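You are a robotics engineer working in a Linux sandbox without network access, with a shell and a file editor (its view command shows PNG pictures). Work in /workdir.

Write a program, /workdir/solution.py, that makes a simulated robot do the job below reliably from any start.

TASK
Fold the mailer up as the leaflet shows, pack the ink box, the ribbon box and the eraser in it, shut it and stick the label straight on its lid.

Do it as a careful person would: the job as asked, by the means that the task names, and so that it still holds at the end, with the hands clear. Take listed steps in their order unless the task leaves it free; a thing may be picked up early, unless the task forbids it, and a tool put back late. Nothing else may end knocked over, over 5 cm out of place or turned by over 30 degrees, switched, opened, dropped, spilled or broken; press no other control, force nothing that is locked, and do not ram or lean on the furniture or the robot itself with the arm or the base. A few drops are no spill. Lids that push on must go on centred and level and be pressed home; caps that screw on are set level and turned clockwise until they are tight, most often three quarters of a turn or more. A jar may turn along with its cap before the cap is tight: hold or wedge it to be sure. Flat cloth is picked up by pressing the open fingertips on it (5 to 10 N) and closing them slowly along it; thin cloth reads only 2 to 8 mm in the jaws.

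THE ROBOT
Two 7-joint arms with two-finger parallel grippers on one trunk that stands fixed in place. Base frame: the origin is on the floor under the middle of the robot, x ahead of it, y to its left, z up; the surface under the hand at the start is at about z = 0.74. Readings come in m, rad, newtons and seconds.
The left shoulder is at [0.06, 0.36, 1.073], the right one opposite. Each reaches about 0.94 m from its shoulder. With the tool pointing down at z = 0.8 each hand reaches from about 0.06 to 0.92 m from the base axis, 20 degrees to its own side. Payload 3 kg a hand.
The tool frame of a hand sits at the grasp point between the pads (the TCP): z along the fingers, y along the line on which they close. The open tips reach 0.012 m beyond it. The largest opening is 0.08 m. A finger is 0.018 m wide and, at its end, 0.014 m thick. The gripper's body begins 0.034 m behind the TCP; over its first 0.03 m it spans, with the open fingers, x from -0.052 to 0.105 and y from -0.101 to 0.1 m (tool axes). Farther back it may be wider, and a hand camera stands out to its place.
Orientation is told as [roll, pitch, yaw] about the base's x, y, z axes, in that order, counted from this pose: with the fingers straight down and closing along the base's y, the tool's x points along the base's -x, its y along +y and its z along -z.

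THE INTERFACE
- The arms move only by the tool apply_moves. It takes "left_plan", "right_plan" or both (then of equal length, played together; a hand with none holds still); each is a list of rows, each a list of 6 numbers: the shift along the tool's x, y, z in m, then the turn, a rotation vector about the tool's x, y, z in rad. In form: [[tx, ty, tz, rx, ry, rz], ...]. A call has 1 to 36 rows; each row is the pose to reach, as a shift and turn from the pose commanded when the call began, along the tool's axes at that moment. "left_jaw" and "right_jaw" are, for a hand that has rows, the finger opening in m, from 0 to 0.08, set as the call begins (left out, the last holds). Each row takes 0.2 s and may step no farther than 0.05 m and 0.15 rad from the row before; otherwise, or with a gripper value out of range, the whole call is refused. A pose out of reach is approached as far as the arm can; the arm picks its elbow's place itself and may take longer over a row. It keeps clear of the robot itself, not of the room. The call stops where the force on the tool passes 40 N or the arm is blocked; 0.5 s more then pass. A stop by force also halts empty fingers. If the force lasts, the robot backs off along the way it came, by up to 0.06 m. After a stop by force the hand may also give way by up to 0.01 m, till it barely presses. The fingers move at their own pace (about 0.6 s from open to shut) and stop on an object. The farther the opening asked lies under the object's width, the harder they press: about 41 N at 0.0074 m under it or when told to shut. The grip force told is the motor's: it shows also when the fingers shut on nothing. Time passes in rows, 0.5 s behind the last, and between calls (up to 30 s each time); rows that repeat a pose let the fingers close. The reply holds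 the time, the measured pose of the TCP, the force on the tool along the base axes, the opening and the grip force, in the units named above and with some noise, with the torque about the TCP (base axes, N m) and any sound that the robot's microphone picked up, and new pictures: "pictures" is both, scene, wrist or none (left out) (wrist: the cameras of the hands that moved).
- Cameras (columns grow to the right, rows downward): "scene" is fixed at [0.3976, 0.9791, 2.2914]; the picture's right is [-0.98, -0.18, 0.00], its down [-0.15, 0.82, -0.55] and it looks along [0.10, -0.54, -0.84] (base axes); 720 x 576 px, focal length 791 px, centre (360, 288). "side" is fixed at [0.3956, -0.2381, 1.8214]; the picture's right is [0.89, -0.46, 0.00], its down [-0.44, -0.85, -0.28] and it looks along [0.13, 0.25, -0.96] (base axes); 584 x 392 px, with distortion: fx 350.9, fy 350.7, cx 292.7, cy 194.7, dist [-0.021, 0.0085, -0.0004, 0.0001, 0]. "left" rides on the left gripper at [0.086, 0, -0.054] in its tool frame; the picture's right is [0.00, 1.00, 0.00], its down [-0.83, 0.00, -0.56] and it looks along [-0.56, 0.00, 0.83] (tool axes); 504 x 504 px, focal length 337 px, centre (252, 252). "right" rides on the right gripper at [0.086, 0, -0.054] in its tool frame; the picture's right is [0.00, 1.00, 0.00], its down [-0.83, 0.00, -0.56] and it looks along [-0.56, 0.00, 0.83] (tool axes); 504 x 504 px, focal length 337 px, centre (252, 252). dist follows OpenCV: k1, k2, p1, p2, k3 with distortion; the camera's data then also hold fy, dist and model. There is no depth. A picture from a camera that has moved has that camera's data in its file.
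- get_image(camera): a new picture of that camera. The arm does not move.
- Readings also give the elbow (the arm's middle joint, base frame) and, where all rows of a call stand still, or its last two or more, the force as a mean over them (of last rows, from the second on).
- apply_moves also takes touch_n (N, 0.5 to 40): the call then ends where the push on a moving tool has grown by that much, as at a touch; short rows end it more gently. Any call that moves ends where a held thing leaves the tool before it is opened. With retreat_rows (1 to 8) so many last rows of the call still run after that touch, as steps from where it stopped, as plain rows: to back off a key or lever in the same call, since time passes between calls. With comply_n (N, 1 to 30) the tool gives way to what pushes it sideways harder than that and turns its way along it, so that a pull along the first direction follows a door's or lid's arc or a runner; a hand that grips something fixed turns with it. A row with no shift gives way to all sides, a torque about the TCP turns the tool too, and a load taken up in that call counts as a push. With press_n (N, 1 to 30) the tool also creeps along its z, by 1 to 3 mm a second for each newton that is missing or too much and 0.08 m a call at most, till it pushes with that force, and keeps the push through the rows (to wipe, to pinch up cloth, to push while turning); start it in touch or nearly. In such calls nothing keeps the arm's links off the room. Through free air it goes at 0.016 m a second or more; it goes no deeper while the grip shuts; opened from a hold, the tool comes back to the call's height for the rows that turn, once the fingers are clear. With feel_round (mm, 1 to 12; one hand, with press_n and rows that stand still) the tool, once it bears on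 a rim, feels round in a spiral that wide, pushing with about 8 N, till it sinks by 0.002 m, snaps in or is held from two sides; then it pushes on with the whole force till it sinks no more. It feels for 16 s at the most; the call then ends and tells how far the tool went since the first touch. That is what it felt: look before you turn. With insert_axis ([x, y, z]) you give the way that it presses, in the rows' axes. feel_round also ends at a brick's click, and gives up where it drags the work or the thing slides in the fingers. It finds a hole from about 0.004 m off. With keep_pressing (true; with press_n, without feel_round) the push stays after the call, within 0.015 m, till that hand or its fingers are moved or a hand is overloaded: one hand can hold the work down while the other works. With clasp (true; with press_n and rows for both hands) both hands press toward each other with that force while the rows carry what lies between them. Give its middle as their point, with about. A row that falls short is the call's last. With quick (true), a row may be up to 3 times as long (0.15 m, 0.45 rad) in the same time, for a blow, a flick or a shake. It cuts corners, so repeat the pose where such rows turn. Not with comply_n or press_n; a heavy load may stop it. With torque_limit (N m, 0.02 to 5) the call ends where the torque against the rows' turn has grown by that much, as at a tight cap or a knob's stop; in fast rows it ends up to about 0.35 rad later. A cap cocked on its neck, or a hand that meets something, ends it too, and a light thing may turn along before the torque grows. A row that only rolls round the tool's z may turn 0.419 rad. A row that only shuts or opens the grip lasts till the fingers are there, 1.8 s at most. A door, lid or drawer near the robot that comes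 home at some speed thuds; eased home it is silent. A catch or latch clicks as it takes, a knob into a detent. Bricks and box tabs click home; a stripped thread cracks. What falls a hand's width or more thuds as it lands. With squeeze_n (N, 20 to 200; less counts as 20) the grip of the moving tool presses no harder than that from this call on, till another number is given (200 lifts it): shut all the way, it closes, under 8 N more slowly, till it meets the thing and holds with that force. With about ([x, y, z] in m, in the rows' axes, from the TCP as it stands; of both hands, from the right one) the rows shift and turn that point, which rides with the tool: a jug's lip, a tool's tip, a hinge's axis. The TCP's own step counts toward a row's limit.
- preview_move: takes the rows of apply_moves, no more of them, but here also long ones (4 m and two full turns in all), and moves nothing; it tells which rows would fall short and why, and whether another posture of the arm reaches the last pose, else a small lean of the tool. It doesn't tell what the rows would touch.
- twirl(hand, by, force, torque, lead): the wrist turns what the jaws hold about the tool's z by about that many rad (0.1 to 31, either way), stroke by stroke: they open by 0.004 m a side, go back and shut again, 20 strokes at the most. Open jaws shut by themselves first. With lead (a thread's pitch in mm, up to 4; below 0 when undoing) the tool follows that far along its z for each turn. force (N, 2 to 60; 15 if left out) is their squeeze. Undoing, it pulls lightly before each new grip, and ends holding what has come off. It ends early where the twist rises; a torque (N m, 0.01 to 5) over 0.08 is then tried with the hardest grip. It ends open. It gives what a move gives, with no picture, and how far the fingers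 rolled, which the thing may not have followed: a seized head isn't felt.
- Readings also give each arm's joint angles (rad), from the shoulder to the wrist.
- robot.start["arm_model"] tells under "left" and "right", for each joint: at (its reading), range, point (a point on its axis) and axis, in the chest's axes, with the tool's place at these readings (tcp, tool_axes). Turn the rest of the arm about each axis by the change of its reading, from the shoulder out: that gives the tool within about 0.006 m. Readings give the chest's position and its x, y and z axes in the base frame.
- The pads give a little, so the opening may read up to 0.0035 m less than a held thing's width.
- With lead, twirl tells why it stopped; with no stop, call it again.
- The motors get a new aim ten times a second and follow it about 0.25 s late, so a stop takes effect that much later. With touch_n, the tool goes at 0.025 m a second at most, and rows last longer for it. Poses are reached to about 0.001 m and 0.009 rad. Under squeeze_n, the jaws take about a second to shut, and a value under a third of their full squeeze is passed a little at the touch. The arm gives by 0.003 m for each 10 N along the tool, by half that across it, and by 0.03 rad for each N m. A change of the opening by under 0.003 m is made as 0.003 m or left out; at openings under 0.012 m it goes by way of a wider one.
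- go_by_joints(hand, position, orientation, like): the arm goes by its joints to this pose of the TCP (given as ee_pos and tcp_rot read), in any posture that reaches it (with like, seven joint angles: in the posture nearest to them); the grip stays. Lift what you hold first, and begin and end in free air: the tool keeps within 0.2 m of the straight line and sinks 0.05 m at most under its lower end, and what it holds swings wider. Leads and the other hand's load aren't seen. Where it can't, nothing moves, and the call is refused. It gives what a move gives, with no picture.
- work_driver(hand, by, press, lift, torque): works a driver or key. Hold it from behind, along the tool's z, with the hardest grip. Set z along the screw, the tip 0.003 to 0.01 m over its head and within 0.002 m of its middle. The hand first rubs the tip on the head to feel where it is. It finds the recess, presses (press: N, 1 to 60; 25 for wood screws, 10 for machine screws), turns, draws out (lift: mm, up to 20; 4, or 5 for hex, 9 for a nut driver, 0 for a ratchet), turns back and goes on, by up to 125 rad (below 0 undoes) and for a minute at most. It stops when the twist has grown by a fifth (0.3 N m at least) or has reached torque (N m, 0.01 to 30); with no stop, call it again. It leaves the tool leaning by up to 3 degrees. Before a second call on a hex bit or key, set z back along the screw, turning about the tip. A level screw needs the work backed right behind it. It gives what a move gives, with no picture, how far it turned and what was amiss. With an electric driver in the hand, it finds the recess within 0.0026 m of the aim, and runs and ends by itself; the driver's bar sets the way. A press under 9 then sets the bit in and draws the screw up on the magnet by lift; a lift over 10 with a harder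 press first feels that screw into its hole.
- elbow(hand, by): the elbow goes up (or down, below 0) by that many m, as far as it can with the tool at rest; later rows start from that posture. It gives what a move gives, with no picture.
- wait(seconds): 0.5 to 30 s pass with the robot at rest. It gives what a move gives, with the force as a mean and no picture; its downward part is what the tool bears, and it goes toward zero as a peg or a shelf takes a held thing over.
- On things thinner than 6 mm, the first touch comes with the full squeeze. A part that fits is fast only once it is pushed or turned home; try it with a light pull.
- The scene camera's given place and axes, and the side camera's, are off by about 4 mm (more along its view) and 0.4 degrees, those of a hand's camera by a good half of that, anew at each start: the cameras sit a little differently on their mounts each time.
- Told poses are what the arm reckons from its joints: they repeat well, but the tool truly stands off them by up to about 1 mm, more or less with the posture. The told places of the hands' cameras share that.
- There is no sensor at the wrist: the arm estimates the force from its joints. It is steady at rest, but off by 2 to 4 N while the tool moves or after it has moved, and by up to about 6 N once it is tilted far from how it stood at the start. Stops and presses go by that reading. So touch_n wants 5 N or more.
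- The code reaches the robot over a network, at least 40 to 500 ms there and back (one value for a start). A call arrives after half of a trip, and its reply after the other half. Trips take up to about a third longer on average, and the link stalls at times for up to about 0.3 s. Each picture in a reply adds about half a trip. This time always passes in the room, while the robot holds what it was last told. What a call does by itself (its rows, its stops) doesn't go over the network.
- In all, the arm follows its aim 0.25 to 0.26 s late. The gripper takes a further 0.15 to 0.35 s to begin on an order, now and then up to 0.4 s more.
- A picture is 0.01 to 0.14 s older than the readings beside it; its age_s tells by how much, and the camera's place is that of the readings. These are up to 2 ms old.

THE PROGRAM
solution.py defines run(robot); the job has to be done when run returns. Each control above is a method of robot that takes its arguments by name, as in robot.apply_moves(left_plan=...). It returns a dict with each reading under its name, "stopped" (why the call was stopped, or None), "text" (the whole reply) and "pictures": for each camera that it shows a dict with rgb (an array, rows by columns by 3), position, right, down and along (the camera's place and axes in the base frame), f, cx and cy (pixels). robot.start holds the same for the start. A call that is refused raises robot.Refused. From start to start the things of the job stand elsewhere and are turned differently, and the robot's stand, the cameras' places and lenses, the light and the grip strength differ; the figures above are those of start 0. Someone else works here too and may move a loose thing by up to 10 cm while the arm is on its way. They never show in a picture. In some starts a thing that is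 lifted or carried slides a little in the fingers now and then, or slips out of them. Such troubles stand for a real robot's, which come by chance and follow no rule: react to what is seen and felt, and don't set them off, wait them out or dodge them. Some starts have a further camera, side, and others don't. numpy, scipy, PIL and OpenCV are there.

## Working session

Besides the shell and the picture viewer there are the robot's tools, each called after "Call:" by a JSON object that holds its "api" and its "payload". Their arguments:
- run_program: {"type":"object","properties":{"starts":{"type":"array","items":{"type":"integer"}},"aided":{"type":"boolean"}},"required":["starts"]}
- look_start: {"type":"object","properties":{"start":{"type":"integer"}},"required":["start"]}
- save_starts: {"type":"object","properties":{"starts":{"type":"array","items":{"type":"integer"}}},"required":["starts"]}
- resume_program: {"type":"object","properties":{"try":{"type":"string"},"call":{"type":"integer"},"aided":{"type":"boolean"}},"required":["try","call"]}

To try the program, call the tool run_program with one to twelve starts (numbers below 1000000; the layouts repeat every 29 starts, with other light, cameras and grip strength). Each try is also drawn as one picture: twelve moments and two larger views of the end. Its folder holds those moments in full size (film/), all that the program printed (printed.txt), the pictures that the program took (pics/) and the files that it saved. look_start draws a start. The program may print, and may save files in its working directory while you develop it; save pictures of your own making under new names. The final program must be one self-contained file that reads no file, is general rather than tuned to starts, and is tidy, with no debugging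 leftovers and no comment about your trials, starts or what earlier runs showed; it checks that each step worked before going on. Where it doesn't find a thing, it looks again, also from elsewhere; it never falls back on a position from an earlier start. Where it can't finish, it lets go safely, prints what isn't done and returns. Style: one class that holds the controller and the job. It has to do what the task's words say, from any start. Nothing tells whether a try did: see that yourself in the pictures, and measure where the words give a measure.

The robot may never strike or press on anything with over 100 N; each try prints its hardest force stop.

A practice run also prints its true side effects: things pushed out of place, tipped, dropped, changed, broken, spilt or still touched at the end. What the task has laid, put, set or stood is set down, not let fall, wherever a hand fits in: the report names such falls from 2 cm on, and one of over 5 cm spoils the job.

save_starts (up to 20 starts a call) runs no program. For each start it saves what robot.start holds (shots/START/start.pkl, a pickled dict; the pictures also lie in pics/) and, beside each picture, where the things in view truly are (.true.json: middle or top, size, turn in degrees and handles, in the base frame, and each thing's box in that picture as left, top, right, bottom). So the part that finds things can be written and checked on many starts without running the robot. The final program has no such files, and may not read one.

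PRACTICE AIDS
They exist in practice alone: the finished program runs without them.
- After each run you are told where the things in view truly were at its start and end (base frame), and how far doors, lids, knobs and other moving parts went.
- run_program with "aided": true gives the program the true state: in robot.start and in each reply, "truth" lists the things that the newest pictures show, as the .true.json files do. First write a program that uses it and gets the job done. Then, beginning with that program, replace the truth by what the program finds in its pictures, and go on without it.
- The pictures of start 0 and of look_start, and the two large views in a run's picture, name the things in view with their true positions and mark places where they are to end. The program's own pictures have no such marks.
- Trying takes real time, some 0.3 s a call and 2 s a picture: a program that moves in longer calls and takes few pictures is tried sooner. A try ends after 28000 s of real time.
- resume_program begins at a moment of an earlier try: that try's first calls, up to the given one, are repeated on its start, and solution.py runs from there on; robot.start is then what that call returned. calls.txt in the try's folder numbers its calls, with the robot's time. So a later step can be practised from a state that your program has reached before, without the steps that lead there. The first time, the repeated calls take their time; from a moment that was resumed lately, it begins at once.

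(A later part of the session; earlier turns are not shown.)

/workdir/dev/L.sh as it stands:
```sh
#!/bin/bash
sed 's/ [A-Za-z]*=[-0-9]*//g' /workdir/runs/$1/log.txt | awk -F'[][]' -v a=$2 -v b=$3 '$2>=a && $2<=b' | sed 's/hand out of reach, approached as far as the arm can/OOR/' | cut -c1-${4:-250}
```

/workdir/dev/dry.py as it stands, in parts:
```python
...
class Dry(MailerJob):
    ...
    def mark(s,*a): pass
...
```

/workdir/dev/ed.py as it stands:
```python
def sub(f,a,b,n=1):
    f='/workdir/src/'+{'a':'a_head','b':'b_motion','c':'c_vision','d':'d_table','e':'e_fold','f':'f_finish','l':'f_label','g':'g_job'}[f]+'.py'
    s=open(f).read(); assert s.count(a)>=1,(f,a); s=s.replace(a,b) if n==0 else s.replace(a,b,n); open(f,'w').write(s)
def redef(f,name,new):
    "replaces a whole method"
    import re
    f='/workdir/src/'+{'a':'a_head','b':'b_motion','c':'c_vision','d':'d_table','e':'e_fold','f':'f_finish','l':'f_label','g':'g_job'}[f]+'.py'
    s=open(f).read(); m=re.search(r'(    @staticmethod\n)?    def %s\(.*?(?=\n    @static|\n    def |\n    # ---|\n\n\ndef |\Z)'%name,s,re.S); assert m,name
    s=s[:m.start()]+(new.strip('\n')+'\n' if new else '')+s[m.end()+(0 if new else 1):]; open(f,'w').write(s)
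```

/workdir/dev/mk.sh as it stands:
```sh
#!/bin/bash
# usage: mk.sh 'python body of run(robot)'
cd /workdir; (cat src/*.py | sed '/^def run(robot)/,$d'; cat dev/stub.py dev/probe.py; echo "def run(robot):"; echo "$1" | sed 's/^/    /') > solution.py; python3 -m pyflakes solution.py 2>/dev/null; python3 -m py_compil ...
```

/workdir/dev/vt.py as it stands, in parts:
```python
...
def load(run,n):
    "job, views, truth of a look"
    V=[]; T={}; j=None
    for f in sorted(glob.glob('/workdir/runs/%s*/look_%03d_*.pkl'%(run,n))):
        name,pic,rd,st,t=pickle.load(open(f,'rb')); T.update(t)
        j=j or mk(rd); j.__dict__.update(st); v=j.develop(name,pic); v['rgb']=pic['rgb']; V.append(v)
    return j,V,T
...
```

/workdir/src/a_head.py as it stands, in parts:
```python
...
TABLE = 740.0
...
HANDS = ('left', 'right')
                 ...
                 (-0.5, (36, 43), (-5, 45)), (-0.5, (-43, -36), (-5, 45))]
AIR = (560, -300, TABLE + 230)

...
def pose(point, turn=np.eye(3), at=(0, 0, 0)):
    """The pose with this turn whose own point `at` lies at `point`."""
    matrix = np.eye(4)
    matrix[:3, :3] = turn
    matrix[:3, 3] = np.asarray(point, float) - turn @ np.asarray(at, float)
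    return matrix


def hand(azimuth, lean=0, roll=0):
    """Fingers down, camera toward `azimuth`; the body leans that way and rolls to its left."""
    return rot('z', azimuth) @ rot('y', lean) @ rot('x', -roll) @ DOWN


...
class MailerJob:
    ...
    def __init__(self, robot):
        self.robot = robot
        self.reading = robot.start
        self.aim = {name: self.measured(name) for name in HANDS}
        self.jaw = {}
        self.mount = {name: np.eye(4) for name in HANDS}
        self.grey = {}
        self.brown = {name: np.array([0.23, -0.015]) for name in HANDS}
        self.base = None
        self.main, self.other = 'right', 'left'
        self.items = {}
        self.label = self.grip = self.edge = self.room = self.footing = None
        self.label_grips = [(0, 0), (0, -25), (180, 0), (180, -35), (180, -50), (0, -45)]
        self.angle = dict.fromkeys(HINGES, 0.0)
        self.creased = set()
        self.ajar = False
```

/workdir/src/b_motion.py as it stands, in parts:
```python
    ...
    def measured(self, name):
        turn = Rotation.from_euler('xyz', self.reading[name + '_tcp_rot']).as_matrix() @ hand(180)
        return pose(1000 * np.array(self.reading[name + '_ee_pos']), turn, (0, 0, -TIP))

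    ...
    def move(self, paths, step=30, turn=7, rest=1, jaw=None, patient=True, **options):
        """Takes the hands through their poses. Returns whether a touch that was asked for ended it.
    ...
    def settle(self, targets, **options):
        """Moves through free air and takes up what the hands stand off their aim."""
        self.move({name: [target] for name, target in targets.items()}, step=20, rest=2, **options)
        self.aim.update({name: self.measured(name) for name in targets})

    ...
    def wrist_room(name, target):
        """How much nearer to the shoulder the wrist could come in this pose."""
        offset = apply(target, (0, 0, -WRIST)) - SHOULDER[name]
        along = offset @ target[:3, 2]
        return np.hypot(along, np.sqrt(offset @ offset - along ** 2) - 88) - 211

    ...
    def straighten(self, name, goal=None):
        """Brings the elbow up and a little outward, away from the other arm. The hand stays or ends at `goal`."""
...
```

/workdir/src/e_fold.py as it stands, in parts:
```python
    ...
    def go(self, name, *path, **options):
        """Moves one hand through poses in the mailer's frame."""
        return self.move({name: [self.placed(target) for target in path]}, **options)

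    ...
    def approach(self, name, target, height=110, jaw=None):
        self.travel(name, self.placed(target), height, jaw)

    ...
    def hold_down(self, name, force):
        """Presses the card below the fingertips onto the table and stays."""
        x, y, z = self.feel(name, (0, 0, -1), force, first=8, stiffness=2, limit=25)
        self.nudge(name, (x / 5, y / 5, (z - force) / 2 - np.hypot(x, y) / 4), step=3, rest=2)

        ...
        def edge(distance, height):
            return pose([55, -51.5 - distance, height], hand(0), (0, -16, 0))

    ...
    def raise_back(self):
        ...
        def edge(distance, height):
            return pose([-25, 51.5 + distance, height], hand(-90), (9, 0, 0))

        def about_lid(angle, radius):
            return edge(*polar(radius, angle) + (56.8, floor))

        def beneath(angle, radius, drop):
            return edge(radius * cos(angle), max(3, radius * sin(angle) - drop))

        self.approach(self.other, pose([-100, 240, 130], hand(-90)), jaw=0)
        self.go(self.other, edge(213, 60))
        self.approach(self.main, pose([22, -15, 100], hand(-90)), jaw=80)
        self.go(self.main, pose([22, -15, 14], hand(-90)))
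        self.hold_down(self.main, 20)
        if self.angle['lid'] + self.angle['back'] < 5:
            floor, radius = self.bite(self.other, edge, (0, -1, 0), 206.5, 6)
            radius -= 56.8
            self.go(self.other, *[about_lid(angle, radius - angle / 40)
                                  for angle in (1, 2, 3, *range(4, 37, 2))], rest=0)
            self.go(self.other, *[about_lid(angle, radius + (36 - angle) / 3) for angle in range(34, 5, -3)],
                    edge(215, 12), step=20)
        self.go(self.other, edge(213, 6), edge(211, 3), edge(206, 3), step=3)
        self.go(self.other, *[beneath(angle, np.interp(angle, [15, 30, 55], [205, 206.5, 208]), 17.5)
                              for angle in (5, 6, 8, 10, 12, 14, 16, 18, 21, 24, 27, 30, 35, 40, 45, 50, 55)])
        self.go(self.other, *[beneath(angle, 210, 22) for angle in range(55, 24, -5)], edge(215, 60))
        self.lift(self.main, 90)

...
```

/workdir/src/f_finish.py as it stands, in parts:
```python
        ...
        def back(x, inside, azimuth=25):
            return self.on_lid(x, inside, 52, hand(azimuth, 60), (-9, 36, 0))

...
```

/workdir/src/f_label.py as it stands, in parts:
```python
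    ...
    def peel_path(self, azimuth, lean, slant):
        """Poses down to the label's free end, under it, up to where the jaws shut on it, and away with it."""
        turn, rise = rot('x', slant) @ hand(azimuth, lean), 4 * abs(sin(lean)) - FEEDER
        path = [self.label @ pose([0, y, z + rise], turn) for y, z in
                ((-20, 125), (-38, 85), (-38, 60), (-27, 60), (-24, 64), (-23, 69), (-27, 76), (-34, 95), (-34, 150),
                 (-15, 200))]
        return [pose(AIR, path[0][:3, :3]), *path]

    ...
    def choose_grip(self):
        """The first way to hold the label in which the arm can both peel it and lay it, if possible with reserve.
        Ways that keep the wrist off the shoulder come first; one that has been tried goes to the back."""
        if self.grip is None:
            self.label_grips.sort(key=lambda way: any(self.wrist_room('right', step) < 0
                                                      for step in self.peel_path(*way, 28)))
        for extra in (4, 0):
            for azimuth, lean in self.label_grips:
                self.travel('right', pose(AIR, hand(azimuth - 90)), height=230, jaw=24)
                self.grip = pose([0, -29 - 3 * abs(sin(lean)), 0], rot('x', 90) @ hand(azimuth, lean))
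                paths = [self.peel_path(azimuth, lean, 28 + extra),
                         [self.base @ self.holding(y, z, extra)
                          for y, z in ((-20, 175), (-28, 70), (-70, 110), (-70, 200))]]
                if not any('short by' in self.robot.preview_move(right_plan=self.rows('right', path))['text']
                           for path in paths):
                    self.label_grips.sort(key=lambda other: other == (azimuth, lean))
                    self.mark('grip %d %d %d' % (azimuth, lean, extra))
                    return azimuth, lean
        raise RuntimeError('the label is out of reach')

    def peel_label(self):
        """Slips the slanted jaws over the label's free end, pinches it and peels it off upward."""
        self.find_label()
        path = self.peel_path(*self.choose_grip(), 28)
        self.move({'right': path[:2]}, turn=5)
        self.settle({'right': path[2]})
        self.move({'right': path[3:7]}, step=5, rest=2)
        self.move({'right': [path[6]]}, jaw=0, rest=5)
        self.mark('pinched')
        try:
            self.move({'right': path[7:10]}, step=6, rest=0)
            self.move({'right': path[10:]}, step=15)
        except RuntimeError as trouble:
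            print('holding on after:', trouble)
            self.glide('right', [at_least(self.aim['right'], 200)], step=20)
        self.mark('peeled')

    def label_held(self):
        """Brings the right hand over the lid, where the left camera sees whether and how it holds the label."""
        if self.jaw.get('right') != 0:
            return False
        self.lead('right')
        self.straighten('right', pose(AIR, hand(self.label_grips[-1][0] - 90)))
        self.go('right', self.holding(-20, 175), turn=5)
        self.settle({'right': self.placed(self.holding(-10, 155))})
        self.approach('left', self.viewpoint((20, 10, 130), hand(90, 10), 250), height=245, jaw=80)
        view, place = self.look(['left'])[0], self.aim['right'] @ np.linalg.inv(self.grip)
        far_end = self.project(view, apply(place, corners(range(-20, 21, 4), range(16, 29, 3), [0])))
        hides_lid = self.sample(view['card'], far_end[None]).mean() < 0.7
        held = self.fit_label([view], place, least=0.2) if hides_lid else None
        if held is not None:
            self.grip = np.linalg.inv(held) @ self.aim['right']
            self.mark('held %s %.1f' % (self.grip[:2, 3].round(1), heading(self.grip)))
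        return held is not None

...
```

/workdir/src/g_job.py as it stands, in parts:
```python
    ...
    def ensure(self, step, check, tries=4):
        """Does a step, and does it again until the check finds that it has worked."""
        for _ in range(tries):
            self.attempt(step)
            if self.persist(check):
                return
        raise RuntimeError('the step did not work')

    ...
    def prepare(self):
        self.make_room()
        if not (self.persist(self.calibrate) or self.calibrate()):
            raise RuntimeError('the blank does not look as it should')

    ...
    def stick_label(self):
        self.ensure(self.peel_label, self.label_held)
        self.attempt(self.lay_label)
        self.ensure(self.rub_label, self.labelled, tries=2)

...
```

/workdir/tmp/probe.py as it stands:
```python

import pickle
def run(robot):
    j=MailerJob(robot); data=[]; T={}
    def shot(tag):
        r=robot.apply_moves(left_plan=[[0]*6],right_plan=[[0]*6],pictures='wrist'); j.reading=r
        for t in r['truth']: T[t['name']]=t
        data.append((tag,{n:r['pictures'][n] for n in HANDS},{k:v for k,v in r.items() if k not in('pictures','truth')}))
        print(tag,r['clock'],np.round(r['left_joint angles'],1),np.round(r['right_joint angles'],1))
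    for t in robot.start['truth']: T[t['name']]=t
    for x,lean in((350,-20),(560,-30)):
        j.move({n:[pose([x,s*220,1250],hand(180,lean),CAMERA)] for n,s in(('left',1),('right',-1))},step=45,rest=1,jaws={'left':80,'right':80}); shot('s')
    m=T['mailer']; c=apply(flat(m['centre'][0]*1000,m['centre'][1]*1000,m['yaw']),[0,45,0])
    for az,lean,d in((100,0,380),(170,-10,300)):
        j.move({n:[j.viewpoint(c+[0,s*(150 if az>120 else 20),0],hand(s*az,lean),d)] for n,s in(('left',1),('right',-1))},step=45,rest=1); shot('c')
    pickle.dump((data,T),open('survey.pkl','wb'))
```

```bash
cd /workdir; dev/L.sh 133_start312 505 575 150; cat runs/133_start312/printed.txt
```

```text
[505] 1111s travel.straighten R(349.3,88.4,229.6) F(-0,-1,1) o23.9 q0.6,0.0,0.8 M(-1,-1,1 y-0 t0) LAB(-0,-1,0 y0 t0)
[506] 1112s travel.glide R(348.5,87.5,230.4) F(-1,-1,1) o23.9 q0.6,0.0,0.8 M(-1,-1,1 y-0 t0) LAB(-0,-1,0 y0 t0)
[507] 0s choose_grip.<genexpr>
[508] 0s choose_grip.<genexpr>
[509] 1118s attempt.peel_label R(449.5,-121.3,128.9) F(-1,1,3) o23.9 q0.1,1.1,1.1 M(-1,-1,1 y-0 t0) LAB(-0,-1,0 y0 t0)
[510] 1119s peel_label.settle R(448.9,-139.2,88.6) F(-1,0,1) o23.9 q0.0,1.1,1.0 M(-1,-1,1 y-0 t0) LAB(-0,-1,0 y0 t0)
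[511] 1123s attempt.peel_label R(449.1,-122.9,71.9) F(-2,-1,1) o23.9 q0.1,1.2,1.0 M(-1,-1,1 y-0 t0) LAB(-0,9,0 y0 t0)
[512] 1125s attempt.peel_label R(448.4,-123.8,72.0) F(-1,-0,2) o0.0 q0.1,1.2,1.0 M(-1,-1,1 y-0 t0) LAB(-0,9,0 y0 t0)
[513] 1129s attempt.peel_label R(448.9,-134.2,153.3) F(-1,0,3) o0.0 q0.0,1.0,1.2 M(-1,-1,1 y-0 t0) LAB(-0,9,0 y0 t0)
[514] 1131s attempt.peel_label R(448.9,-115.4,203.3) F(-1,0,1) o0.0 q0.1,1.0,1.3 M(-1,-1,1 y-0 t0) LAB(-0,9,0 y0 t0)
[515] 1134s label_held.straighten R(348.6,87.8,230.6) F(0,-2,1) o0.0 q0.2,0.0,0.8 M(-1,-1,1 y-0 t0) LAB(-0,9,0 y0 t0)
[516] 1137s persist.label_held R(20.2,-19.1,174.2) F(-1,0,2) o0.0 q0.4,2.3,0.5 M(-1,-1,1 y-0 t0) LAB(-0,9,0 y0 t0)
[517] 1139s label_held.settle R(20.6,-9.4,154.2) F(-1,0,1) o0.0 q0.3,2.3,0.5 M(-1,-1,1 y-0 t0) LAB(-0,9,0 y0 t0)
[518] 1144s travel.glide L(-262.8,98.9,264.3) F(1,1,-0) o80.0 q-0.2,0.0,1.1 M(-1,-1,1 y-0 t0) LAB(-0,9,0 y0 t0)
[519] 1145s travel.glide L(-253.0,103.8,261.1) F(1,1,0) o80.0 q-0.2,0.0,1.1 M(-1,-1,1 y-0 t0) LAB(-0,9,0 y0 t0)
[520] 1147s travel.straighten L(-253.1,104.0,260.3) F(1,1,0) o80.0 q-0.2,0.0,1.1 M(-1,-1,1 y-0 t0) LAB(-0,9,0 y0 t0)
[521] 1150s travel.glide L(20.0,87.6,259.7) F(2,1,0) o80.0 q0.1,0.1,1.2 M(-1,-1,1 y-0 t0) LAB(-0,9,0 y0 t0)
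[522] 1151s label_held.look L(19.9,87.6,259.8) F(1,1,0) o80.0 q0.1,0.1,1.2 M(-1,-1,1 y-0 t0) LAB(-0,9,0 y0 t0)
[523] 1156s travel.glide L(-331.4,70.4,285.4) F(2,0,1) o80.0 q-0.1,-0.0,0.9 M(-1,-1,1 y-0 t0) LAB(-0,9,0 y0 t0)
[524] 1158s travel.glide L(-377.8,50.0,300.4) F(1,1,-0) o80.0 q-0.0,-0.0,1.0 M(-1,-1,1 y-0 t0) LAB(-0,9,0 y0 t0)
[525] 1160s travel.glide L(-377.5,49.9,300.4) F(1,1,0) o80.0 q-0.0,-0.0,1.0 M(-1,-1,1 y-0 t0) LAB(-0,9,0 y0 t0)
[526] 1163s travel.glide R(450.0,-102.7,209.0) F(-2,-0,0) o79.7 q-0.0,-0.1,1.1 M(-1,-1,1 y-0 t0) LAB(-0,9,0 y0 t0)
[527] 1164s travel.glide R(449.5,-102.4,209.1) F(-2,-1,0) o79.7 q-0.0,-0.1,1.1 M(-1,-1,1 y-0 t0) LAB(-0,9,0 y0 t0)
[528] 1165s find_label.look R(449.5,-102.4,209.1) F(-2,-1,0) o79.7 q-0.0,-0.1,1.1 M(-1,-1,1 y-0 t0) LAB(-0,9,0 y0 t0)
[529] 1169s travel.glide R(348.8,87.8,230.6) F(-0,-0,0) o23.6 q0.0,-0.0,0.8 M(-1,-1,1 y-0 t0) LAB(-1,-1,0 y-1 t0)
[530] 1170s travel.glide R(348.9,87.8,230.5) F(-0,-1,1) o23.6 q0.0,0.0,0.8 M(-1,-1,1 y-0 t0) LAB(-1,-1,0 y-1 t0)
[531] 0s choose_grip.<genexpr>
[532] 0s choose_grip.<genexpr>
[533] 1176s attempt.peel_label R(450.0,-111.1,125.4) F(-1,-1,2) o23.6 q-1.3,-2.4,0.1 M(-1,-1,1 y-0 t0) LAB(-1,-1,0 y-1 t0)
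[534] 1177s peel_label.settle R(450.6,-121.0,102.8) F(-1,-0,1) o23.6 q-1.5,-2.5,0.1 M(-1,-1,1 y-0 t0) LAB(-1,-1,0 y-1 t0) | right OOR: row 2 (row 2: t
[535] 1179s recover.let_go R(450.5,-121.0,102.6) F(-1,-0,0) o43.7 q-1.5,-2.5,0.1 M(-1,-1,1 y-0 t0) LAB(-1,-1,0 y-1 t0)
[536] 1182s let_go.glide R(457.1,-22.5,172.7) F(-3,0,0) o43.7 q-1.0,-2.4,-0.2 M(-1,-1,1 y-0 t0) LAB(-1,-1,0 y-1 t0)
[537] 1184s travel.glide L(-377.5,50.0,300.3) F(2,0,1) o80.0 q-0.0,-0.0,1.0 M(-1,-1,1 y-0 t0) LAB(-1,-1,0 y-1 t0)
[538] 1186s travel.glide R(455.1,-47.5,201.9) F(-2,0,0) o79.7 q1.5,-2.9,-0.6 M(-1,-1,1 y-0 t0) LAB(-1,-1,0 y-1 t0) | right OOR: row 6 (row 6: joint 5,
[539] 1192s travel.straighten R(458.6,51.5,340.3) F(-1,0,-0) o79.7 q0.3,-0.0,1.5 M(-1,-1,1 y-0 t0) LAB(-1,-1,0 y-1 t0)
[540] 1194s travel.glide R(450.4,-94.2,210.9) F(-2,-1,-0) o79.7 q0.3,0.0,1.1 M(-1,-1,1 y-0 t0) LAB(-1,-1,0 y-1 t0)
[541] 1196s travel.glide R(450.1,-94.1,210.5) F(-2,-2,-1) o79.7 q0.3,0.0,1.1 M(-1,-1,1 y-0 t0) LAB(-1,-1,0 y-1 t0)
[542] 1196s find_label.look R(450.1,-94.1,210.5) F(-2,-2,-1) o79.7 q0.3,0.0,1.1 M(-1,-1,1 y-0 t0) LAB(-1,-1,0 y-1 t0)
[543] 1200s travel.glide R(349.2,88.3,230.4) F(-1,-1,1) o23.6 q0.3,0.0,0.8 M(-1,-1,1 y-0 t0) LAB(-1,-1,0 y-0 t0)
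[544] 1201s travel.glide R(349.3,88.3,230.1) F(-1,-0,1) o23.6 q0.3,0.0,0.8 M(-1,-1,1 y-0 t0) LAB(-1,-1,0 y-0 t0)
[545] 0s choose_grip.<genexpr>
[546] 0s choose_grip.<genexpr>
[547] 1206s attempt.peel_label R(449.8,-111.1,126.5) F(-3,-1,1) o23.6 q0.3,-2.0,0.3 M(-1,-1,1 y-0 t0) LAB(-1,-1,0 y-0 t0)
[548] 1208s peel_label.settle R(449.4,-128.8,86.4) F(-1,-1,0) o23.6 q0.3,-2.3,0.4 M(-1,-1,1 y-0 t0) LAB(-1,-1,0 y-0 t0)
[549] 1211s attempt.peel_label R(450.0,-113.6,70.3) F(-1,-2,1) o23.6 q0.3,-2.3,0.5 M(-1,-1,1 y-0 t0) LAB(0,2,6 y-0 t9)
[550] 1213s attempt.peel_label R(450.5,-110.8,75.8) F(-1,-3,4) o0.3 q0.3,-2.3,0.5 M(-1,-1,1 y-0 t0) LAB(1,6,14 y-0 t9) STOP stopped in row 1 (right ha
[551] 1214s attempt.peel_label R(450.1,-114.1,71.3) F(-0,1,5) o0.3 q0.3,-2.3,0.5 M(-1,-1,1 y-0 t0) LAB(1,3,12 y-0 t0)
[552] 1218s attempt.peel_label R(449.8,-125.5,151.8) F(-0,-1,-0) o0.3 q0.7,-2.0,-0.0 M(-1,-1,1 y-0 t0) LAB(0,-24,68 y-0 t64)
[553] 1221s attempt.peel_label R(450.0,-106.5,201.6) F(-2,-2,-0) o0.3 q0.9,-2.3,-0.3 M(-1,-1,1 y-0 t0) LAB(451,-96,177 y-1 t65)
[554] 1223s persist.label_held R(230.4,-62.8,186.5) F(-0,-0,2) o0.3 q1.6,-2.8,-0.6 M(-1,-1,1 y-0 t0) LAB(231,-49,163 y-0 t61) | right OOR: row 8 (row 
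[555] 1224s persist.label_held R(223.7,-60.7,185.7) F(-1,-1,2) o0.3 q1.6,-2.8,-0.6 M(-1,-1,1 y-0 t0) LAB(224,-48,162 y1 t61) | right OOR: row 1 (row 1
trouble: a pose is out of reach
trouble: a pose is out of reach
trouble: a pose is out of reach
not done: stick label
```

```bash
cd /workdir; cat >> dev/probe.py <<'E'
def unwind(j):
    j.aim={n:j.measured(n) for n in HANDS}; print(j.reading['right_joint angles'],j.aim['right'][:3,3])
    gb=j.robot.go_by_joints
    class R:
        Refused=j.robot.Refused
        def go_by_joints(s,**a):
            try: return gb(**a)
            except s.Refused as e: print('  refused:',str(e)[:260]); raise
    rb=j.robot; j.robot=R()
    for tag,g in (('air',pose(AIR,hand(-90))),('airhigh',pose([560,-300,TABLE+340],hand(-90))),('aloft',pose([530,-380,TABLE+340],hand(-90))),('aloft180',pose([530,-380,TABLE+340],hand(180)))):
        print(tag); j.straighten('right',g)
        if np.linalg.norm((j.aim['right']-g)[:3,3])<10: print('ok',j.reading['right_joint angles']); break
    j.robot=rb
E
ls runs/133_start312/state_55*; dev/mk.sh 'dev(robot,[unwind],resume=("133_start312",553))'
```

```text
runs/133_start312/state_551.pkl
runs/133_start312/state_553.pkl
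runs/133_start312/state_555.pkl
```

Call:
{"api": "resume_program", "payload": {"try": "133_start312", "call": 553, "aided": true}}

```text
start 312: the program ran to its end; ended at 1221 s after 4 calls; force stops 0; side effects: mo label is still touched; picture: runs/139_start312/film.png
truly, at the start (base frame, m): mailer middle [0.475, -0.057, 0.741], turned -82.0 degrees; ink box middle [0.33, 0.28, 0.749], turned 89.0 degrees; mailer inside top [0.479, -0.056, 0.743], turned -82.0 degrees; ribbon box middle [0.523, 0.218, 0.748], turned -14.0 degrees; eraser middle [0.287, -0.267, 0.748], turned -151.0 degrees; label middle [0.377, -0.411, 0.799], turned -88.0 degrees; mailer left lid wing middle [0.619, 0.066, 0.741], turned to 0.0 degrees (shut 90.0, open 0.0); mailer right inner wall middle [0.5, -0.24, 0.741], turned to -0.0 degrees (shut 90.0, open 0.0); mailer right wall top middle [0.496, -0.209, 0.741], turned to -0.0 degrees (shut 90.0, open 0.0); mailer right outer wall middle [0.492, -0.178, 0.741], turned to -0.0 degrees (shut 90.0, open 0.0); mailer right front ear middle [0.413, -0.179, 0.741], turned to -0.0 degrees (shut 90.0, open 0.0); mailer left back ear middle [0.538, 0.065, 0.741], turned to 0.0 degrees (shut 90.0, open 0.0); mailer right back ear middle [0.568, -0.158, 0.741], turned to 0.0 degrees (shut 90.0, open 0.0); label feeder middle [0.415, -0.41, 0.775], turned -88.0 degrees; mailer tuck flap middle [0.706, -0.025, 0.741], turned to -0.0 degrees (shut 90.0, open 0.0); mailer lid middle [0.632, -0.036, 0.741], turned to -0.0 degrees (shut 90.0, open 0.0)
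truly, at the end (base frame, m): label middle [0.384, -0.412, 0.907], turned -87.0 degrees; label feeder middle [0.415, -0.409, 0.775], turned -88.0 degrees; mailer left wall top middle [0.446, 0.134, 0.799], turned to 87.0 degrees (shut 90.0, open 0.0); mailer right wall top middle [0.456, -0.046, 0.799], turned to 86.1 degrees (shut 90.0, open 0.0); mailer left outer wall middle [0.446, 0.137, 0.77], turned to 89.5 degrees (shut 90.0, open 0.0); mailer left inner wall middle [0.446, 0.13, 0.771], turned to 92.2 degrees (shut 90.0, open 0.0); mailer right outer wall middle [0.456, -0.05, 0.77], turned to 89.5 degrees (shut 90.0, open 0.0); mailer right inner wall middle [0.456, -0.043, 0.771], turned to 93.1 degrees (shut 90.0, open 0.0); mailer right lid wing middle [0.457, -0.037, 0.776], turned to 93.0 degrees (shut 90.0, open 0.0)
truly, parts that move: mailer left lid wing turns from 90 (shut) to 0 (open) degrees: 0 at the start, 0 to 0 on the way, 0 at the end; mailer right inner wall turns from 90 (shut) to 0 (open) degrees: -0 at the start, -0 to 93.1 on the way, 93.1 at the end; mailer right wall top turns from 90 (shut) to 0 (open) degrees: -0 at the start, -0 to 86.1 on the way, 86.1 at the end; mailer right outer wall turns from 90 (shut) to 0 (open) degrees: -0 at the start, -0 to 89.5 on the way, 89.5 at the end; mailer right front ear turns from 90 (shut) to 0 (open) degrees: -0 at the start, -0 to -0 on the way, -0 at the end; mailer left back ear turns from 90 (shut) to 0 (open) degrees: 0 at the start, 0 to 0 on the way, 0 at the end; mailer right back ear turns from 90 (shut) to 0 (open) degrees: 0 at the start, 0 to 0 on the way, 0 at the end; mailer tuck flap turns from 90 (shut) to 0 (open) degrees: -0 at the start, -0 to -0 on the way, -0 at the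 end
[-1.115, -0.784, 0.937, 2.862, -2.215, -0.342, 0.658] [ 370.91660988 -411.74283019  936.13904885]
air
  refused: it found no way there; nothing moved
airhigh
  refused: it found no way there; nothing moved
aloft
  refused: it found no way there; nothing moved
aloft180
  refused: it found no way there; nothing moved
```

```bash
cd /workdir; cp -r src src_133; cat > /tmp/e.py <<'E'
from ed import *
sub('a',"""        self.label = self.grip = self.edge = self.room = self.footing = None
        self.label_grips = [(0, 0), (0, -25), (180, 0), (180, -35), (180, -50), (0, -45)]
""","""        self.label = self.way = self.grip = self.edge = self.room = self.footing = None
        self.awkward = set()
""")
sub('a',"""AIR = (560,""","""# The ways to hold the label: the hand's azimuth and lean.
LABEL_GRIPS = [(0, 0), (0, -25), (180, 0), (180, -35), (180, -50), (0, -45)]
AIR = (560,""")
sub('l','''"""Poses down to the label's free end, under it, up to where the jaws shut on it, and away with it."""''',
'''"""Poses down to the label's free end, under it, steeply up to where the jaws shut on it, and away with it."""''')
sub('l',"""((-20, 125), (-38, 85), (-38, 60), (-27, 60), (-24, 64), (-23, 69), (-27, 76), (-34, 95), (-34, 150),
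                 (-15, 200))]""","""((-20, 125), (-38, 85), (-38, 62), (-35, 56), (-28, 56), (-27, 60), (-26.5, 64), (-25, 67), (-23, 69),
                 (-27, 76), (-34, 95), (-34, 150), (-15, 200))]""")
sub('l',"""        Ways that keep the wrist off the shoulder come first; one that has been tried goes to the back.\"\"\"
        if self.grip is None:
            self.label_grips.sort(key=lambda way: any(self.wrist_room('right', step) < 0
                                                      for step in self.peel_path(*way, 28)))
        for extra in (4, 0):
            for azimuth, lean in self.label_grips:
""","""        Ways that keep the wrist off the shoulder come first, those that have given trouble last.\"\"\"
        ways = sorted(LABEL_GRIPS, key=lambda way: (way in self.awkward, any(self.wrist_room('right', step) < 0
                                                                             for step in self.peel_path(*way, 28))))
        for extra in (4, 0):
            for azimuth, lean in ways:
""")
sub('l',"""                    self.label_grips.sort(key=lambda other: other == (azimuth, lean))
""","")
sub('l',"""        path = self.peel_path(*self.choose_grip(), 28)
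        self.move({'right': path[:2]}, turn=5)
        self.settle({'right': path[2]})
        self.move({'right': path[3:7]}, step=5, rest=2)
        self.move({'right': [path[6]]}, jaw=0, rest=5)
        self.mark('pinched')
        try:
            self.move({'right': path[7:10]}, step=6, rest=0)
            self.move({'right': path[10:]}, step=15)
""","""        self.way = self.choose_grip()
        self.awkward.add(self.way)
        path = self.peel_path(*self.way, 28)
        self.move({'right': path[:2]}, turn=5)
        self.settle({'right': path[2]})
        self.move({'right': [path[3]]}, step=5, rest=0)
        self.move({'right': path[4:10]}, step=3, rest=2)
        self.move({'right': [path[9]]}, jaw=0, rest=5)
        self.awkward.remove(self.way)
        self.mark('pinched')
        try:
            self.move({'right': path[10:13]}, step=6, rest=0)
            self.move({'right': path[13:]}, step=15)
""")
sub('l',"hand(self.label_grips[-1][0] - 90)","hand(self.way[0] - 90)")
sub('g',"self.ensure(self.peel_label, self.label_held)","self.ensure(self.peel_label, self.label_held, tries=5)")
E
cd dev; PYTHONPATH=. python3 /tmp/e.py; cd ..; grep -n label_grips src/*.py; dev/L.sh 133_start293 119 150 210
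```

```text
[119] 236s watch.look L(-143.8,39.0,246.3) F(-1,1,1) o79.7 q0.2,-0.0,0.9 R(143.7,39.8,245.8) F(-1,3,-2) o80.0 q0.2,-0.1,1.0 M(-0,2,1 y0 t0) 
[120] 239s travel.glide L(-133.9,240.1,130.1) F(1,1,0) o0.0 q0.0,-0.0,1.0 M(-0,-0,1 y-0 t0) 
[121] 241s travel.glide L(-99.5,240.2,130.2) F(-0,2,0) o0.0 q0.0,-0.0,1.0 M(-0,-0,1 y-0 t0) 
[122] 243s fold_back.raise_back L(-24.9,273.2,60.0) F(0,1,1) o0.0 q0.0,-0.0,1.0 M(-0,-0,1 y-0 t0) 
[123] 246s travel.glide R(253.1,-16.0,110.7) F(-3,3,-1) o80.0 q0.0,-0.0,0.6 M(-0,-0,1 y-0 t0) 
[124] 249s travel.glide R(36.6,-15.4,110.7) F(-1,3,-1) o80.0 q0.1,-0.1,0.8 M(-0,-0,1 y-0 t0) | right OOR: row 8 (row 8: the arm would meet the other arm; short by 0.014 m and 0.0 rad)
[125] 250s recover.let_go R(36.9,-15.3,110.9) F(-1,3,-1) o80.0 q0.1,-0.1,0.8 M(-0,-0,1 y-0 t0)
[126] 252s let_go.glide R(36.5,-15.5,132.9) F(1,2,-1) o80.0 q0.1,-0.1,0.8 M(-0,-0,1 y-0 t0) | right OOR: row 2 (row 2: the arm would meet the other arm; short by 0.011 m and 0.0 rad)
[127] 254s recover.let_go L(-25.1,273.2,60.4) F(1,1,1) o20.0 q0.0,-0.0,1.0 M(-0,-0,1 y-0 t0)
[128] 255s let_go.glide L(-24.8,273.4,130.3) F(1,2,-0) o20.0 q0.0,-0.0,1.1 M(-0,-0,1 y-0 t0)
[129] 260s travel.glide L(-243.6,42.1,246.2) F(0,3,2) o79.6 q0.2,-0.0,0.9 M(-0,-0,1 y-0 t0)
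[130] 262s travel.glide L(-144.6,40.3,246.7) F(-0,1,1) o79.6 q0.3,-0.0,0.9 M(-0,-0,1 y-0 t0)
[131] 266s travel.glide R(144.4,40.1,246.3) F(-1,1,-0) o80.0 q0.2,-0.1,1.0 M(-0,-0,1 y-0 t0) 
[132] 267s travel.glide R(144.6,40.0,246.2) F(-1,2,0) o80.0 q0.2,-0.1,1.0 M(-0,-0,1 y-0 t0) 
[133] 268s watch.look L(-144.6,40.6,246.7) F(0,1,2) o79.6 q0.3,-0.0,0.9 R(144.5,40.0,246.2) F(-1,2,0) o80.0 q0.2,-0.1,1.0 M(-0,-0,1 y-0 t0) 
[134] 272s travel.glide L(-134.4,240.9,129.9) F(-1,1,-0) o0.0 q0.1,-0.1,0.9 M(0,-1,1 y-0 t0) 
[135] 273s travel.glide L(-100.7,240.8,130.4) F(-1,1,1) o0.0 q0.1,-0.1,1.0 M(0,-1,1 y-0 t0) 
[136] 275s fold_back.raise_back L(-25.1,273.6,59.8) F(0,1,1) o0.0 q0.1,-0.1,1.0 M(0,-1,1 y-0 t0) 
[137] 278s travel.glide R(253.4,-15.3,109.2) F(-1,4,0) o80.0 q0.0,-0.0,0.5 M(0,-1,1 y-0 t0) 
[138] 281s travel.glide R(29.3,-14.8,110.6) F(-0,3,-0) o80.0 q0.1,-0.1,0.8 M(0,-1,1 y-0 t0) | right OOR: row 8 (row 8: the arm would meet the other arm; short by 0.007 m and 0.0 rad)
[139] 282s recover.let_go R(29.2,-15.0,110.6) F(0,4,-1) o80.0 q0.1,-0.1,0.8 M(0,-1,1 y-0 t0)
[140] 283s let_go.glide R(29.2,-15.0,115.2) F(0,3,-1) o80.0 q0.1,-0.1,0.8 M(0,-1,1 y-0 t0) | right OOR: row 1 (row 1: the arm would meet the other arm; short by 0.011 m and 0.0 rad)
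[141] 285s recover.let_go L(-24.6,273.6,59.9) F(-1,1,1) o20.0 q0.1,-0.1,1.0 M(0,-1,1 y-0 t0)
[142] 287s let_go.glide L(-24.7,273.4,129.7) F(1,1,0) o20.0 q0.1,-0.1,1.1 M(0,-1,1 y-0 t0)
[143] 292s travel.glide L(-251.7,41.2,245.0) F(1,3,1) o79.7 q0.2,-0.0,0.9 M(0,-1,1 y-0 t0)
[144] 294s travel.glide L(-145.1,40.1,245.8) F(0,2,2) o79.7 q0.3,-0.0,0.9 M(0,-1,1 y-0 t0)
[145] 298s travel.glide R(144.1,39.9,246.9) F(-1,1,-1) o80.0 q0.2,-0.1,1.0 M(0,-1,1 y-0 t0) 
[146] 299s travel.glide R(144.1,39.7,246.5) F(1,1,-1) o80.0 q0.2,-0.1,1.0 M(0,-1,1 y-0 t0) 
[147] 300s watch.look L(-145.2,40.2,245.8) F(-0,2,2) o79.7 q0.3,-0.0,0.9 R(144.0,39.7,246.4) F(1,1,-1) o80.0 q0.2,-0.1,1.0 M(0,-1,1 y-0 t0) 
[148] 302s travel.glide R(144.9,39.8,245.4) F(0,3,-1) o80.0 q0.2,-0.1,1.0 M(-0,-1,1 y-0 t0) 
[149] 303s travel.glide L(-144.6,40.3,245.8) F(0,1,2) o79.7 q0.3,-0.0,0.9 M(-0,-1,1 y-0 t0) 
[150] 304s watch.look L(-144.6,40.3,245.8) F(0,1,2) o79.7 q0.3,-0.0,0.9 R(144.9,39.8,245.5) F(-0,3,-1) o80.0 q0.2,-0.1,1.0 M(-0,-1,1 y-0 t0) 
```

```bash
cd /workdir; grep -n "def " src/d_table.py; sed -n '/def work_places/,/^    def .*item/p' src/d_table.py | head -5; grep -n "538\|range(" src/d_table.py | head -30
```

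```text
4:    def cells(points):
8:    def lookup(self, chart, points):
13:    def distances(mask):
18:    def footprint(self, places):
26:    def item_outline(self, item):
31:    def overview(self, shift=0):
40:    def find_blank(self, views):
66:    def chart(self, views):
94:    def survey(self):
104:    def rim(self, places):
111:    def spread(points, places):
117:    def work_place(self):
128:    def route(self, goal):
151:    def swept(self, route):
158:    def comfort(self, name, target):
164:    def clearance(self, target):
170:    def pins(self, route):
203:    def slide_blank(self, route):
224:    def grip_pose(self, name, item, place, anyhow=False):
243:    def leeway(self, name, item, start, bearing, distance):
252:    def drag(self, name, item):
270:    def shift(self, name, item):
282:    def set_down(self, name, item, grip, there, lift):
287:    def pick(self, name, item, anyhow=False):
311:    def holds(self, name, span):
314:    def let_go(self, name, play=12):
320:    def park(self, item, swept):
343:    def make_room(self):
47:        for yaw in range(0, 360, 4):
119:        places = corners(np.arange(330, 600, 5), np.arange(-40, 180, 5), [-90])
133:        pivots = np.r_[ends, corners(np.arange(self.edge + 90, 720, 20), np.arange(-160, 280, 20))]
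289:        for _ in range(4):
346:        for _ in range(10):
```

```bash
cd /workdir; cat > /tmp/places.py <<'E'
import glob,pickle,numpy as np,re,os
out=[]
for d in sorted(glob.glob('runs/1[0-3][0-9]_start*')):
    st=sorted(glob.glob(d+'/state_*.pkl'),key=lambda s:int(re.findall(r'state_(\d+)',s)[0]))
    if len(st)<8 or not os.path.exists(d+'/marks.txt'): continue
    m=[l for l in open(d+'/marks.txt') if 'prepare()' in l or ' ok ' in l]
    if not m: continue
    n=int(re.match(r'\[(\d+)',m[0]).group(1))
    if n>200: continue
    S=pickle.load(open(d+f'/state_{n}.pkl','rb')); b=S['base']
    out.append((round(b[1,3]),round(b[0,3]),round(np.degrees(np.arctan2(b[1,0],b[0,0]))),d[5:]))
for o in sorted(out): print(o,end='; ')
E
python3 /tmp/places.py
```

```text
(-1, 375, -89, '128_start149'); (-1, 377, -89, '129_start178'); (4, 374, -89, '108_start4'); (4, 376, -89, '121_start120'); (16, 382, -89, '108_start7'); (17, 433, -89, '113_start51'); (18, 436, -89, '128_start138'); (18, 436, -89, '129_start167'); (18, 483, -89, '117_start48'); (18, 491, -89, '111_start19'); (19, 385, -89, '113_start36'); (19, 432, -89, '129_start138'); (19, 453, -89, '111_start21'); (19, 454, -89, '117_start50'); (19, 483, -90, '108_start11'); (19, 485, -89, '108_start15'); (19, 485, -89, '129_start135'); (19, 488, -90, '115_start44'); (20, 472, -89, '116_start47'); (20, 473, -89, '111_start18'); (20, 478, -90, '117_start54'); (20, 486, -89, '116_start40'); (24, 368, -90, '113_start53'); (24, 378, -89, '129_start152'); (24, 386, -89, '116_start36'); (24, 435, -89, '108_start22'); (24, 436, -90, '133_start312'); (26, 439, -89, '108_start13'); (29, 367, -89, '111_start24'); (29, 373, -89, '128_start140'); (30, 367, -89, '129_start140'); (44, 479, -90, '116_start29'); (44, 480, -90, '115_start29');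 (45, 462, -89, '113_start38'); (45, 467, -89, '111_start17'); (49, 436, -89, '104_start22'); (49, 481, -90, '128_start145'); (50, 487, -90, '117_start58'); (52, 466, -91, '115_start46'); (54, 379, -90, '117_start59'); (54, 470, -90, '108_start9'); (59, 370, -89, '133_start314'); (59, 378, -89, '104_start1'); (59, 378, -89, '133_start291'); (59, 438, -90, '116_start42'); (59, 463, -89, '116_start45'); (59, 469, -89, '111_start16'); (60, 372, -90, '113_start30'); (64, 365, -89, '129_start169'); (73, 485, -89, '117_start49'); (74, 363, -90, '133_start292'); (75, 366, -89, '128_start147'); (75, 464, -89, '117_start57'); (75, 488, -90, '111_start20'); (76, 364, -89, '113_start31'); (76, 470, -89, '113_start28'); (79, 365, -88, '133_start321'); (79, 476, -89, '115_start39'); (80, 356, -89, '111_start2'); (80, 360, -88, '129_start176'); (83, 484, -88, '108_start10'); (84, 466, -89, '104_start12'); (84, 467, -89, '108_start12'); (88, 449, -90, '115_start37'); (90, 468, -89, '115_start41'); (94, 454, -90, '104_start8'); (99, 377, -89, '111_start27'); (100, 485, -89, '116_start39'); (104, 380, -88, '113_start56'); (116, 378, -90, '133_start317'); (124, 482, -90, '108_start6'); (134, 444, -89, '116_start72'); (136, 446, -89, '115_start72'); (138, 444, -89, '128_start130'); (139, 449, -90, '113_start43'); (140, 534, -89, '104_start3'); (143, 538, -90, '133_start293'); (144, 373, -90, '116_start34'); (144, 378, -90, '133_start295'); (144, 378, -89, '117_start63'); (144, 534, -89, '116_start32'); (145, 369, -89, '128_start121'); (145, 373, -90, '117_start34'); (145, 373, -90, '128_start150'); (145, 373, -90, '128_start179'); (145, 458, -90, '129_start139'); (145, 458, -89, '111_start23'); (149, 368, -90, '108_start5'); (149, 368, -90, '121_start121'); (149, 373, -90, '128_start208');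 (149, 373, -90, '133_start324'); (149, 479, -89, '133_start296'); (149, 539, -89, '115_start32'); (150, 370, -90, '110_start5'); (150, 372, -90, '113_start34'); (150, 376, -89, '115_start34'); (150, 460, -89, '117_start52'); (164, 476, -89, '116_start35'); (169, 417, -89, '128_start142'); (170, 406, -90, '116_start55'); (170, 411, -89, '113_start55'); (170, 412, -90, '117_start55'); (170, 412, -89, '115_start55'); (174, 412, -90, '117_start84'); (175, 417, -90, '128_start171'); (175, 477, -89, '115_start35'); (177, 425, -92, '133_start316'); 
```

```bash
cd /workdir; cat > /tmp/e.py <<'E'
from ed import *
sub('e',"""        self.go(self.other, edge(213, 60))
        self.approach(self.main, pose([22, -15, 100], hand(-90)), jaw=80)
        self.go(self.main, pose([22, -15, 14], hand(-90)))
        self.hold_down(self.main, 20)
""","""        self.approach(self.main, pose([22, -15, 100], hand(-90)), jaw=80)
        self.go(self.main, pose([22, -15, 14], hand(-90)))
        self.hold_down(self.main, 20)
        self.go(self.other, edge(213, 100), edge(213, 60))
""")
sub('e',"""for angle in range(55, 24, -5)], edge(215, 60))
""","""for angle in range(55, 24, -5)], edge(215, 60),
                pose([-70, 0, 20]) @ edge(215, 60))
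""")
E
cd dev; PYTHONPATH=. python3 /tmp/e.py; cd ..; dev/mk.sh 'dev(robot,[lambda j: j.fold_back()],resume=("133_start293",119),check=True)'
```

```text
(no output)
```

Call:
{"api": "resume_program", "payload": {"try": "133_start293", "call": 119, "aided": true}}

```text
start 293: the program ran to its end; ended at 324 s after 59 calls; force stops 0; side effects: none; picture: runs/140_start293/film.png
truly, at the start (base frame, m): mailer middle [0.555, 0.04, 0.741], turned -76.0 degrees; ink box middle [0.466, 0.297, 0.749], turned -122.0 degrees; mailer inside top [0.558, 0.041, 0.743], turned -76.0 degrees; ribbon box middle [0.593, 0.362, 0.748], turned 146.0 degrees; eraser middle [0.466, -0.362, 0.748], turned -115.0 degrees; label middle [0.744, -0.151, 0.799], turned -110.0 degrees; mailer left inner wall middle [0.511, 0.219, 0.741], turned to -0.0 degrees (shut 90.0, open 0.0); mailer left wall top middle [0.518, 0.189, 0.741], turned to -0.0 degrees (shut 90.0, open 0.0); mailer left outer wall middle [0.526, 0.158, 0.741], turned to -0.0 degrees (shut 90.0, open 0.0); mailer left back ear middle [0.604, 0.168, 0.741], turned to 0.0 degrees (shut 90.0, open 0.0); mailer left front ear middle [0.452, 0.13, 0.741], turned to -0.0 degrees (shut 90.0, open 0.0); mailer left lid wing middle [0.685, 0.177, 0.741], turned to 0.0 degrees (shut 90.0, open 0.0); mailer back wall middle [0.632, 0.059, 0.741], turned to -0.0 degrees (shut 90.0, open 0.0); mailer right inner wall middle [0.598, -0.14, 0.741], turned to -0.0 degrees (shut 90.0, open 0.0); label feeder middle [0.779, -0.164, 0.775], turned -110.0 degrees; mailer front wall middle [0.477, 0.021, 0.741], turned to 0.0 degrees (shut 90.0, open 0.0)
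truly, at the end (base frame, m): mailer middle [0.537, 0.145, 0.741], turned -89.0 degrees; ink box middle [0.456, 0.48, 0.749], turned -122.0 degrees; mailer inside top [0.541, 0.145, 0.743], turned -89.0 degrees; ribbon box middle [0.658, 0.432, 0.748], turned 146.0 degrees; eraser middle [0.466, -0.362, 0.748], turned -115.0 degrees; label middle [0.744, -0.151, 0.799], turned -110.0 degrees; mailer tuck flap middle [0.664, 0.146, 0.905], turned to 1.5 degrees (shut 90.0, open 0.0); mailer right inner wall middle [0.54, -0.04, 0.741], turned to 0.4 degrees (shut 90.0, open 0.0); mailer right wall top middle [0.54, -0.009, 0.742], turned to -0.5 degrees (shut 90.0, open 0.0); mailer right outer wall middle [0.539, 0.023, 0.742], turned to 0.0 degrees (shut 90.0, open 0.0); mailer right front ear middle [0.476, 0.031, 0.766], turned to 0.3 degrees (shut 90.0, open 0.0); mailer right back ear middle [0.607, 0.033, 0.763], turned to -1.3 degrees (shut 90.0, open 0.0); mailer right lid wing middle [0.64, 0.043, 0.835], turned to 0.0 degrees (shut 90.0, open 0.0); mailer lid middle [0.639, 0.146, 0.835], turned to 15.5 degrees (shut 90.0, open 0.0); mailer left lid wing middle [0.637, 0.249, 0.835], turned to 0.0 degrees (shut 90.0, open 0.0); mailer front wall middle [0.474, 0.144, 0.767], turned to 65.3 degrees (shut 90.0, open 0.0)
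truly, parts that move: mailer left inner wall turns from 90 (shut) to 0 (open) degrees: -0 at the start, -0 to -0 on the way, -0 at the end; mailer left wall top turns from 90 (shut) to 0 (open) degrees: -0 at the start, -0 to 0.1 on the way, 0 at the end; mailer left outer wall turns from 90 (shut) to 0 (open) degrees: -0 at the start, -0 to 0.3 on the way, 0.3 at the end; mailer left back ear turns from 90 (shut) to 0 (open) degrees: 0 at the start, 0 to 0.2 on the way, 0.2 at the end; mailer left front ear turns from 90 (shut) to 0 (open) degrees: -0 at the start, -0 to -0 on the way, 0 at the end; mailer left lid wing turns from 90 (shut) to 0 (open) degrees: 0 at the start, 0 to 0 on the way, 0 at the end; mailer back wall turns from 90 (shut) to 0 (open) degrees: -0 at the start, -0 to 53.3 on the way, 53.3 at the end; mailer right inner wall turns from 90 (shut) to 0 (open) degrees: -0 at the start, -0.1 to 0.6 on the way, 0.4 at the end
```

```bash
cd /workdir; dev/L.sh 140_start293 119 260 210 | sed 's/M([^)]*)//' | cut -c1-190
```

```text
[121] 239s travel.glide L(-133.6,240.5,130.4) F(-1,-1,1) o0.0 q0.0,-0.0,0.9  
[123] 241s travel.glide L(-99.3,240.7,130.1) F(-1,1,0) o0.0 q0.0,-0.0,1.0  
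[125] 244s travel.glide R(179.4,-15.9,110.5) F(1,3,-0) o80.0 q0.0,0.0,0.6 
[127] 247s travel.glide R(21.9,-15.2,100.6) F(-1,3,-1) o80.0 q0.0,-0.0,0.8 
[129] 249s fold_back.raise_back R(21.7,-14.8,14.0) F(-1,3,-1) o80.0 q0.0,-0.0,0.6 
[131] 251s feel.nudge R(22.0,-14.9,6.4) F(-0,2,-1) o80.0 q0.0,-0.0,0.6 
[132] 253s feel.nudge R(21.7,-14.7,3.3) F(-1,2,2) o80.0 q0.0,-0.0,0.6 
[134] 256s feel.nudge R(21.2,-14.2,3.0) F(2,-1,17) o80.0 q0.0,-0.0,0.6 
[135] 257s hold_down.nudge R(21.1,-14.1,2.9) F(5,-3,23) o80.0 q0.0,-0.0,0.6 
[137] 259s fold_back.raise_back L(-24.8,272.7,60.3) F(-0,2,1) o0.0 q0.0,-0.0,1.0 
[139] 262s raise_back.bite L(-24.4,252.3,3.6) F(1,2,6) o0.0 q0.0,-0.0,0.9 
[141] 265s raise_back.bite L(-24.3,270.0,2.6) F(-0,1,1) o0.0 q0.0,-0.0,0.9 
[142] 267s raise_back.bite L(-24.2,269.7,1.7) F(-0,2,1) o0.0 q0.0,-0.0,0.9 
[143] 268s feel.nudge L(-24.9,267.9,2.4) F(1,9,0) o0.0 q0.0,-0.0,0.9 
[145] 273s fold_back.raise_back L(-25.9,240.1,92.3) F(-1,10,2) o0.0 q0.0,-0.0,0.9 
[147] 276s fold_back.raise_back L(-24.3,274.3,12.6) F(0,3,1) o0.0 q0.0,-0.0,1.0 
[149] 279s fold_back.raise_back L(-24.7,266.8,4.9) F(-0,3,-0) o0.0 q0.0,-0.0,0.9 
[151] 283s fold_back.raise_back L(-24.9,179.5,153.5) F(-1,3,-0) o0.0 q0.0,-0.0,0.9 
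[153] 286s fold_back.raise_back L(-95.0,274.4,81.0) F(-0,1,1) o0.0 q0.0,-0.0,1.0 
[155] 288s raise_back.lift R(20.5,-13.0,6.2) F(-1,4,-1) o80.0 q0.0,-0.0,0.6 
[157] 290s lift.settle R(20.2,-13.8,93.1) F(-0,3,-1) o80.0 q0.0,-0.0,0.7 
[159] 295s travel.glide R(183.4,-0.9,109.6) F(1,3,-1) o69.9 q0.5,0.0,0.5 
[160] 296s travel.straighten R(183.7,0.2,110.2) F(1,2,-0) o69.9 q0.3,0.1,0.5 
[162] 298s travel.glide R(177.7,-0.7,9.6) F(-0,2,-1) o69.9 q0.3,0.1,0.3 
[163] 300s feel.nudge R(177.7,-0.2,4.9) F(1,-0,6) o69.8 q0.3,0.1,0.3 
[164] 303s feel.nudge R(177.7,-0.2,4.6) F(1,-4,21) o69.8 q0.3,0.1,0.3 
[165] 304s hold_down.nudge R(177.7,-0.2,4.6) F(1,-2,22) o69.8 q0.3,0.1,0.3 
[167] 306s dev.fold_back L(-26.1,271.9,25.7) F(-1,1,1) o0.0 q0.0,-0.0,1.0 
[169] 309s dev.fold_back L(-36.5,110.5,171.7) F(-0,3,2) o0.0 q-0.1,0.1,0.8 
[171] 315s dev.fold_back L(-35.6,-89.3,79.6) F(0,2,4) o0.0 q-0.1,0.0,0.3 
[172] 316s dev.fold_back L(-36.5,-92.6,72.8) F(1,2,2) o0.0 q-0.1,0.1,0.3 
[174] 320s dev.fold_back L(-36.8,186.8,230.6) F(0,1,-1) o0.0 q-0.1,0.1,1.1 
[176] 322s fold_back.lift R(178.3,0.2,7.3) F(-0,4,-1) o69.9 q0.3,0.1,0.3 
[178] 324s lift.settle R(177.8,-0.6,94.9) F(2,3,-1) o69.9 q0.3,0.1,0.4 
```

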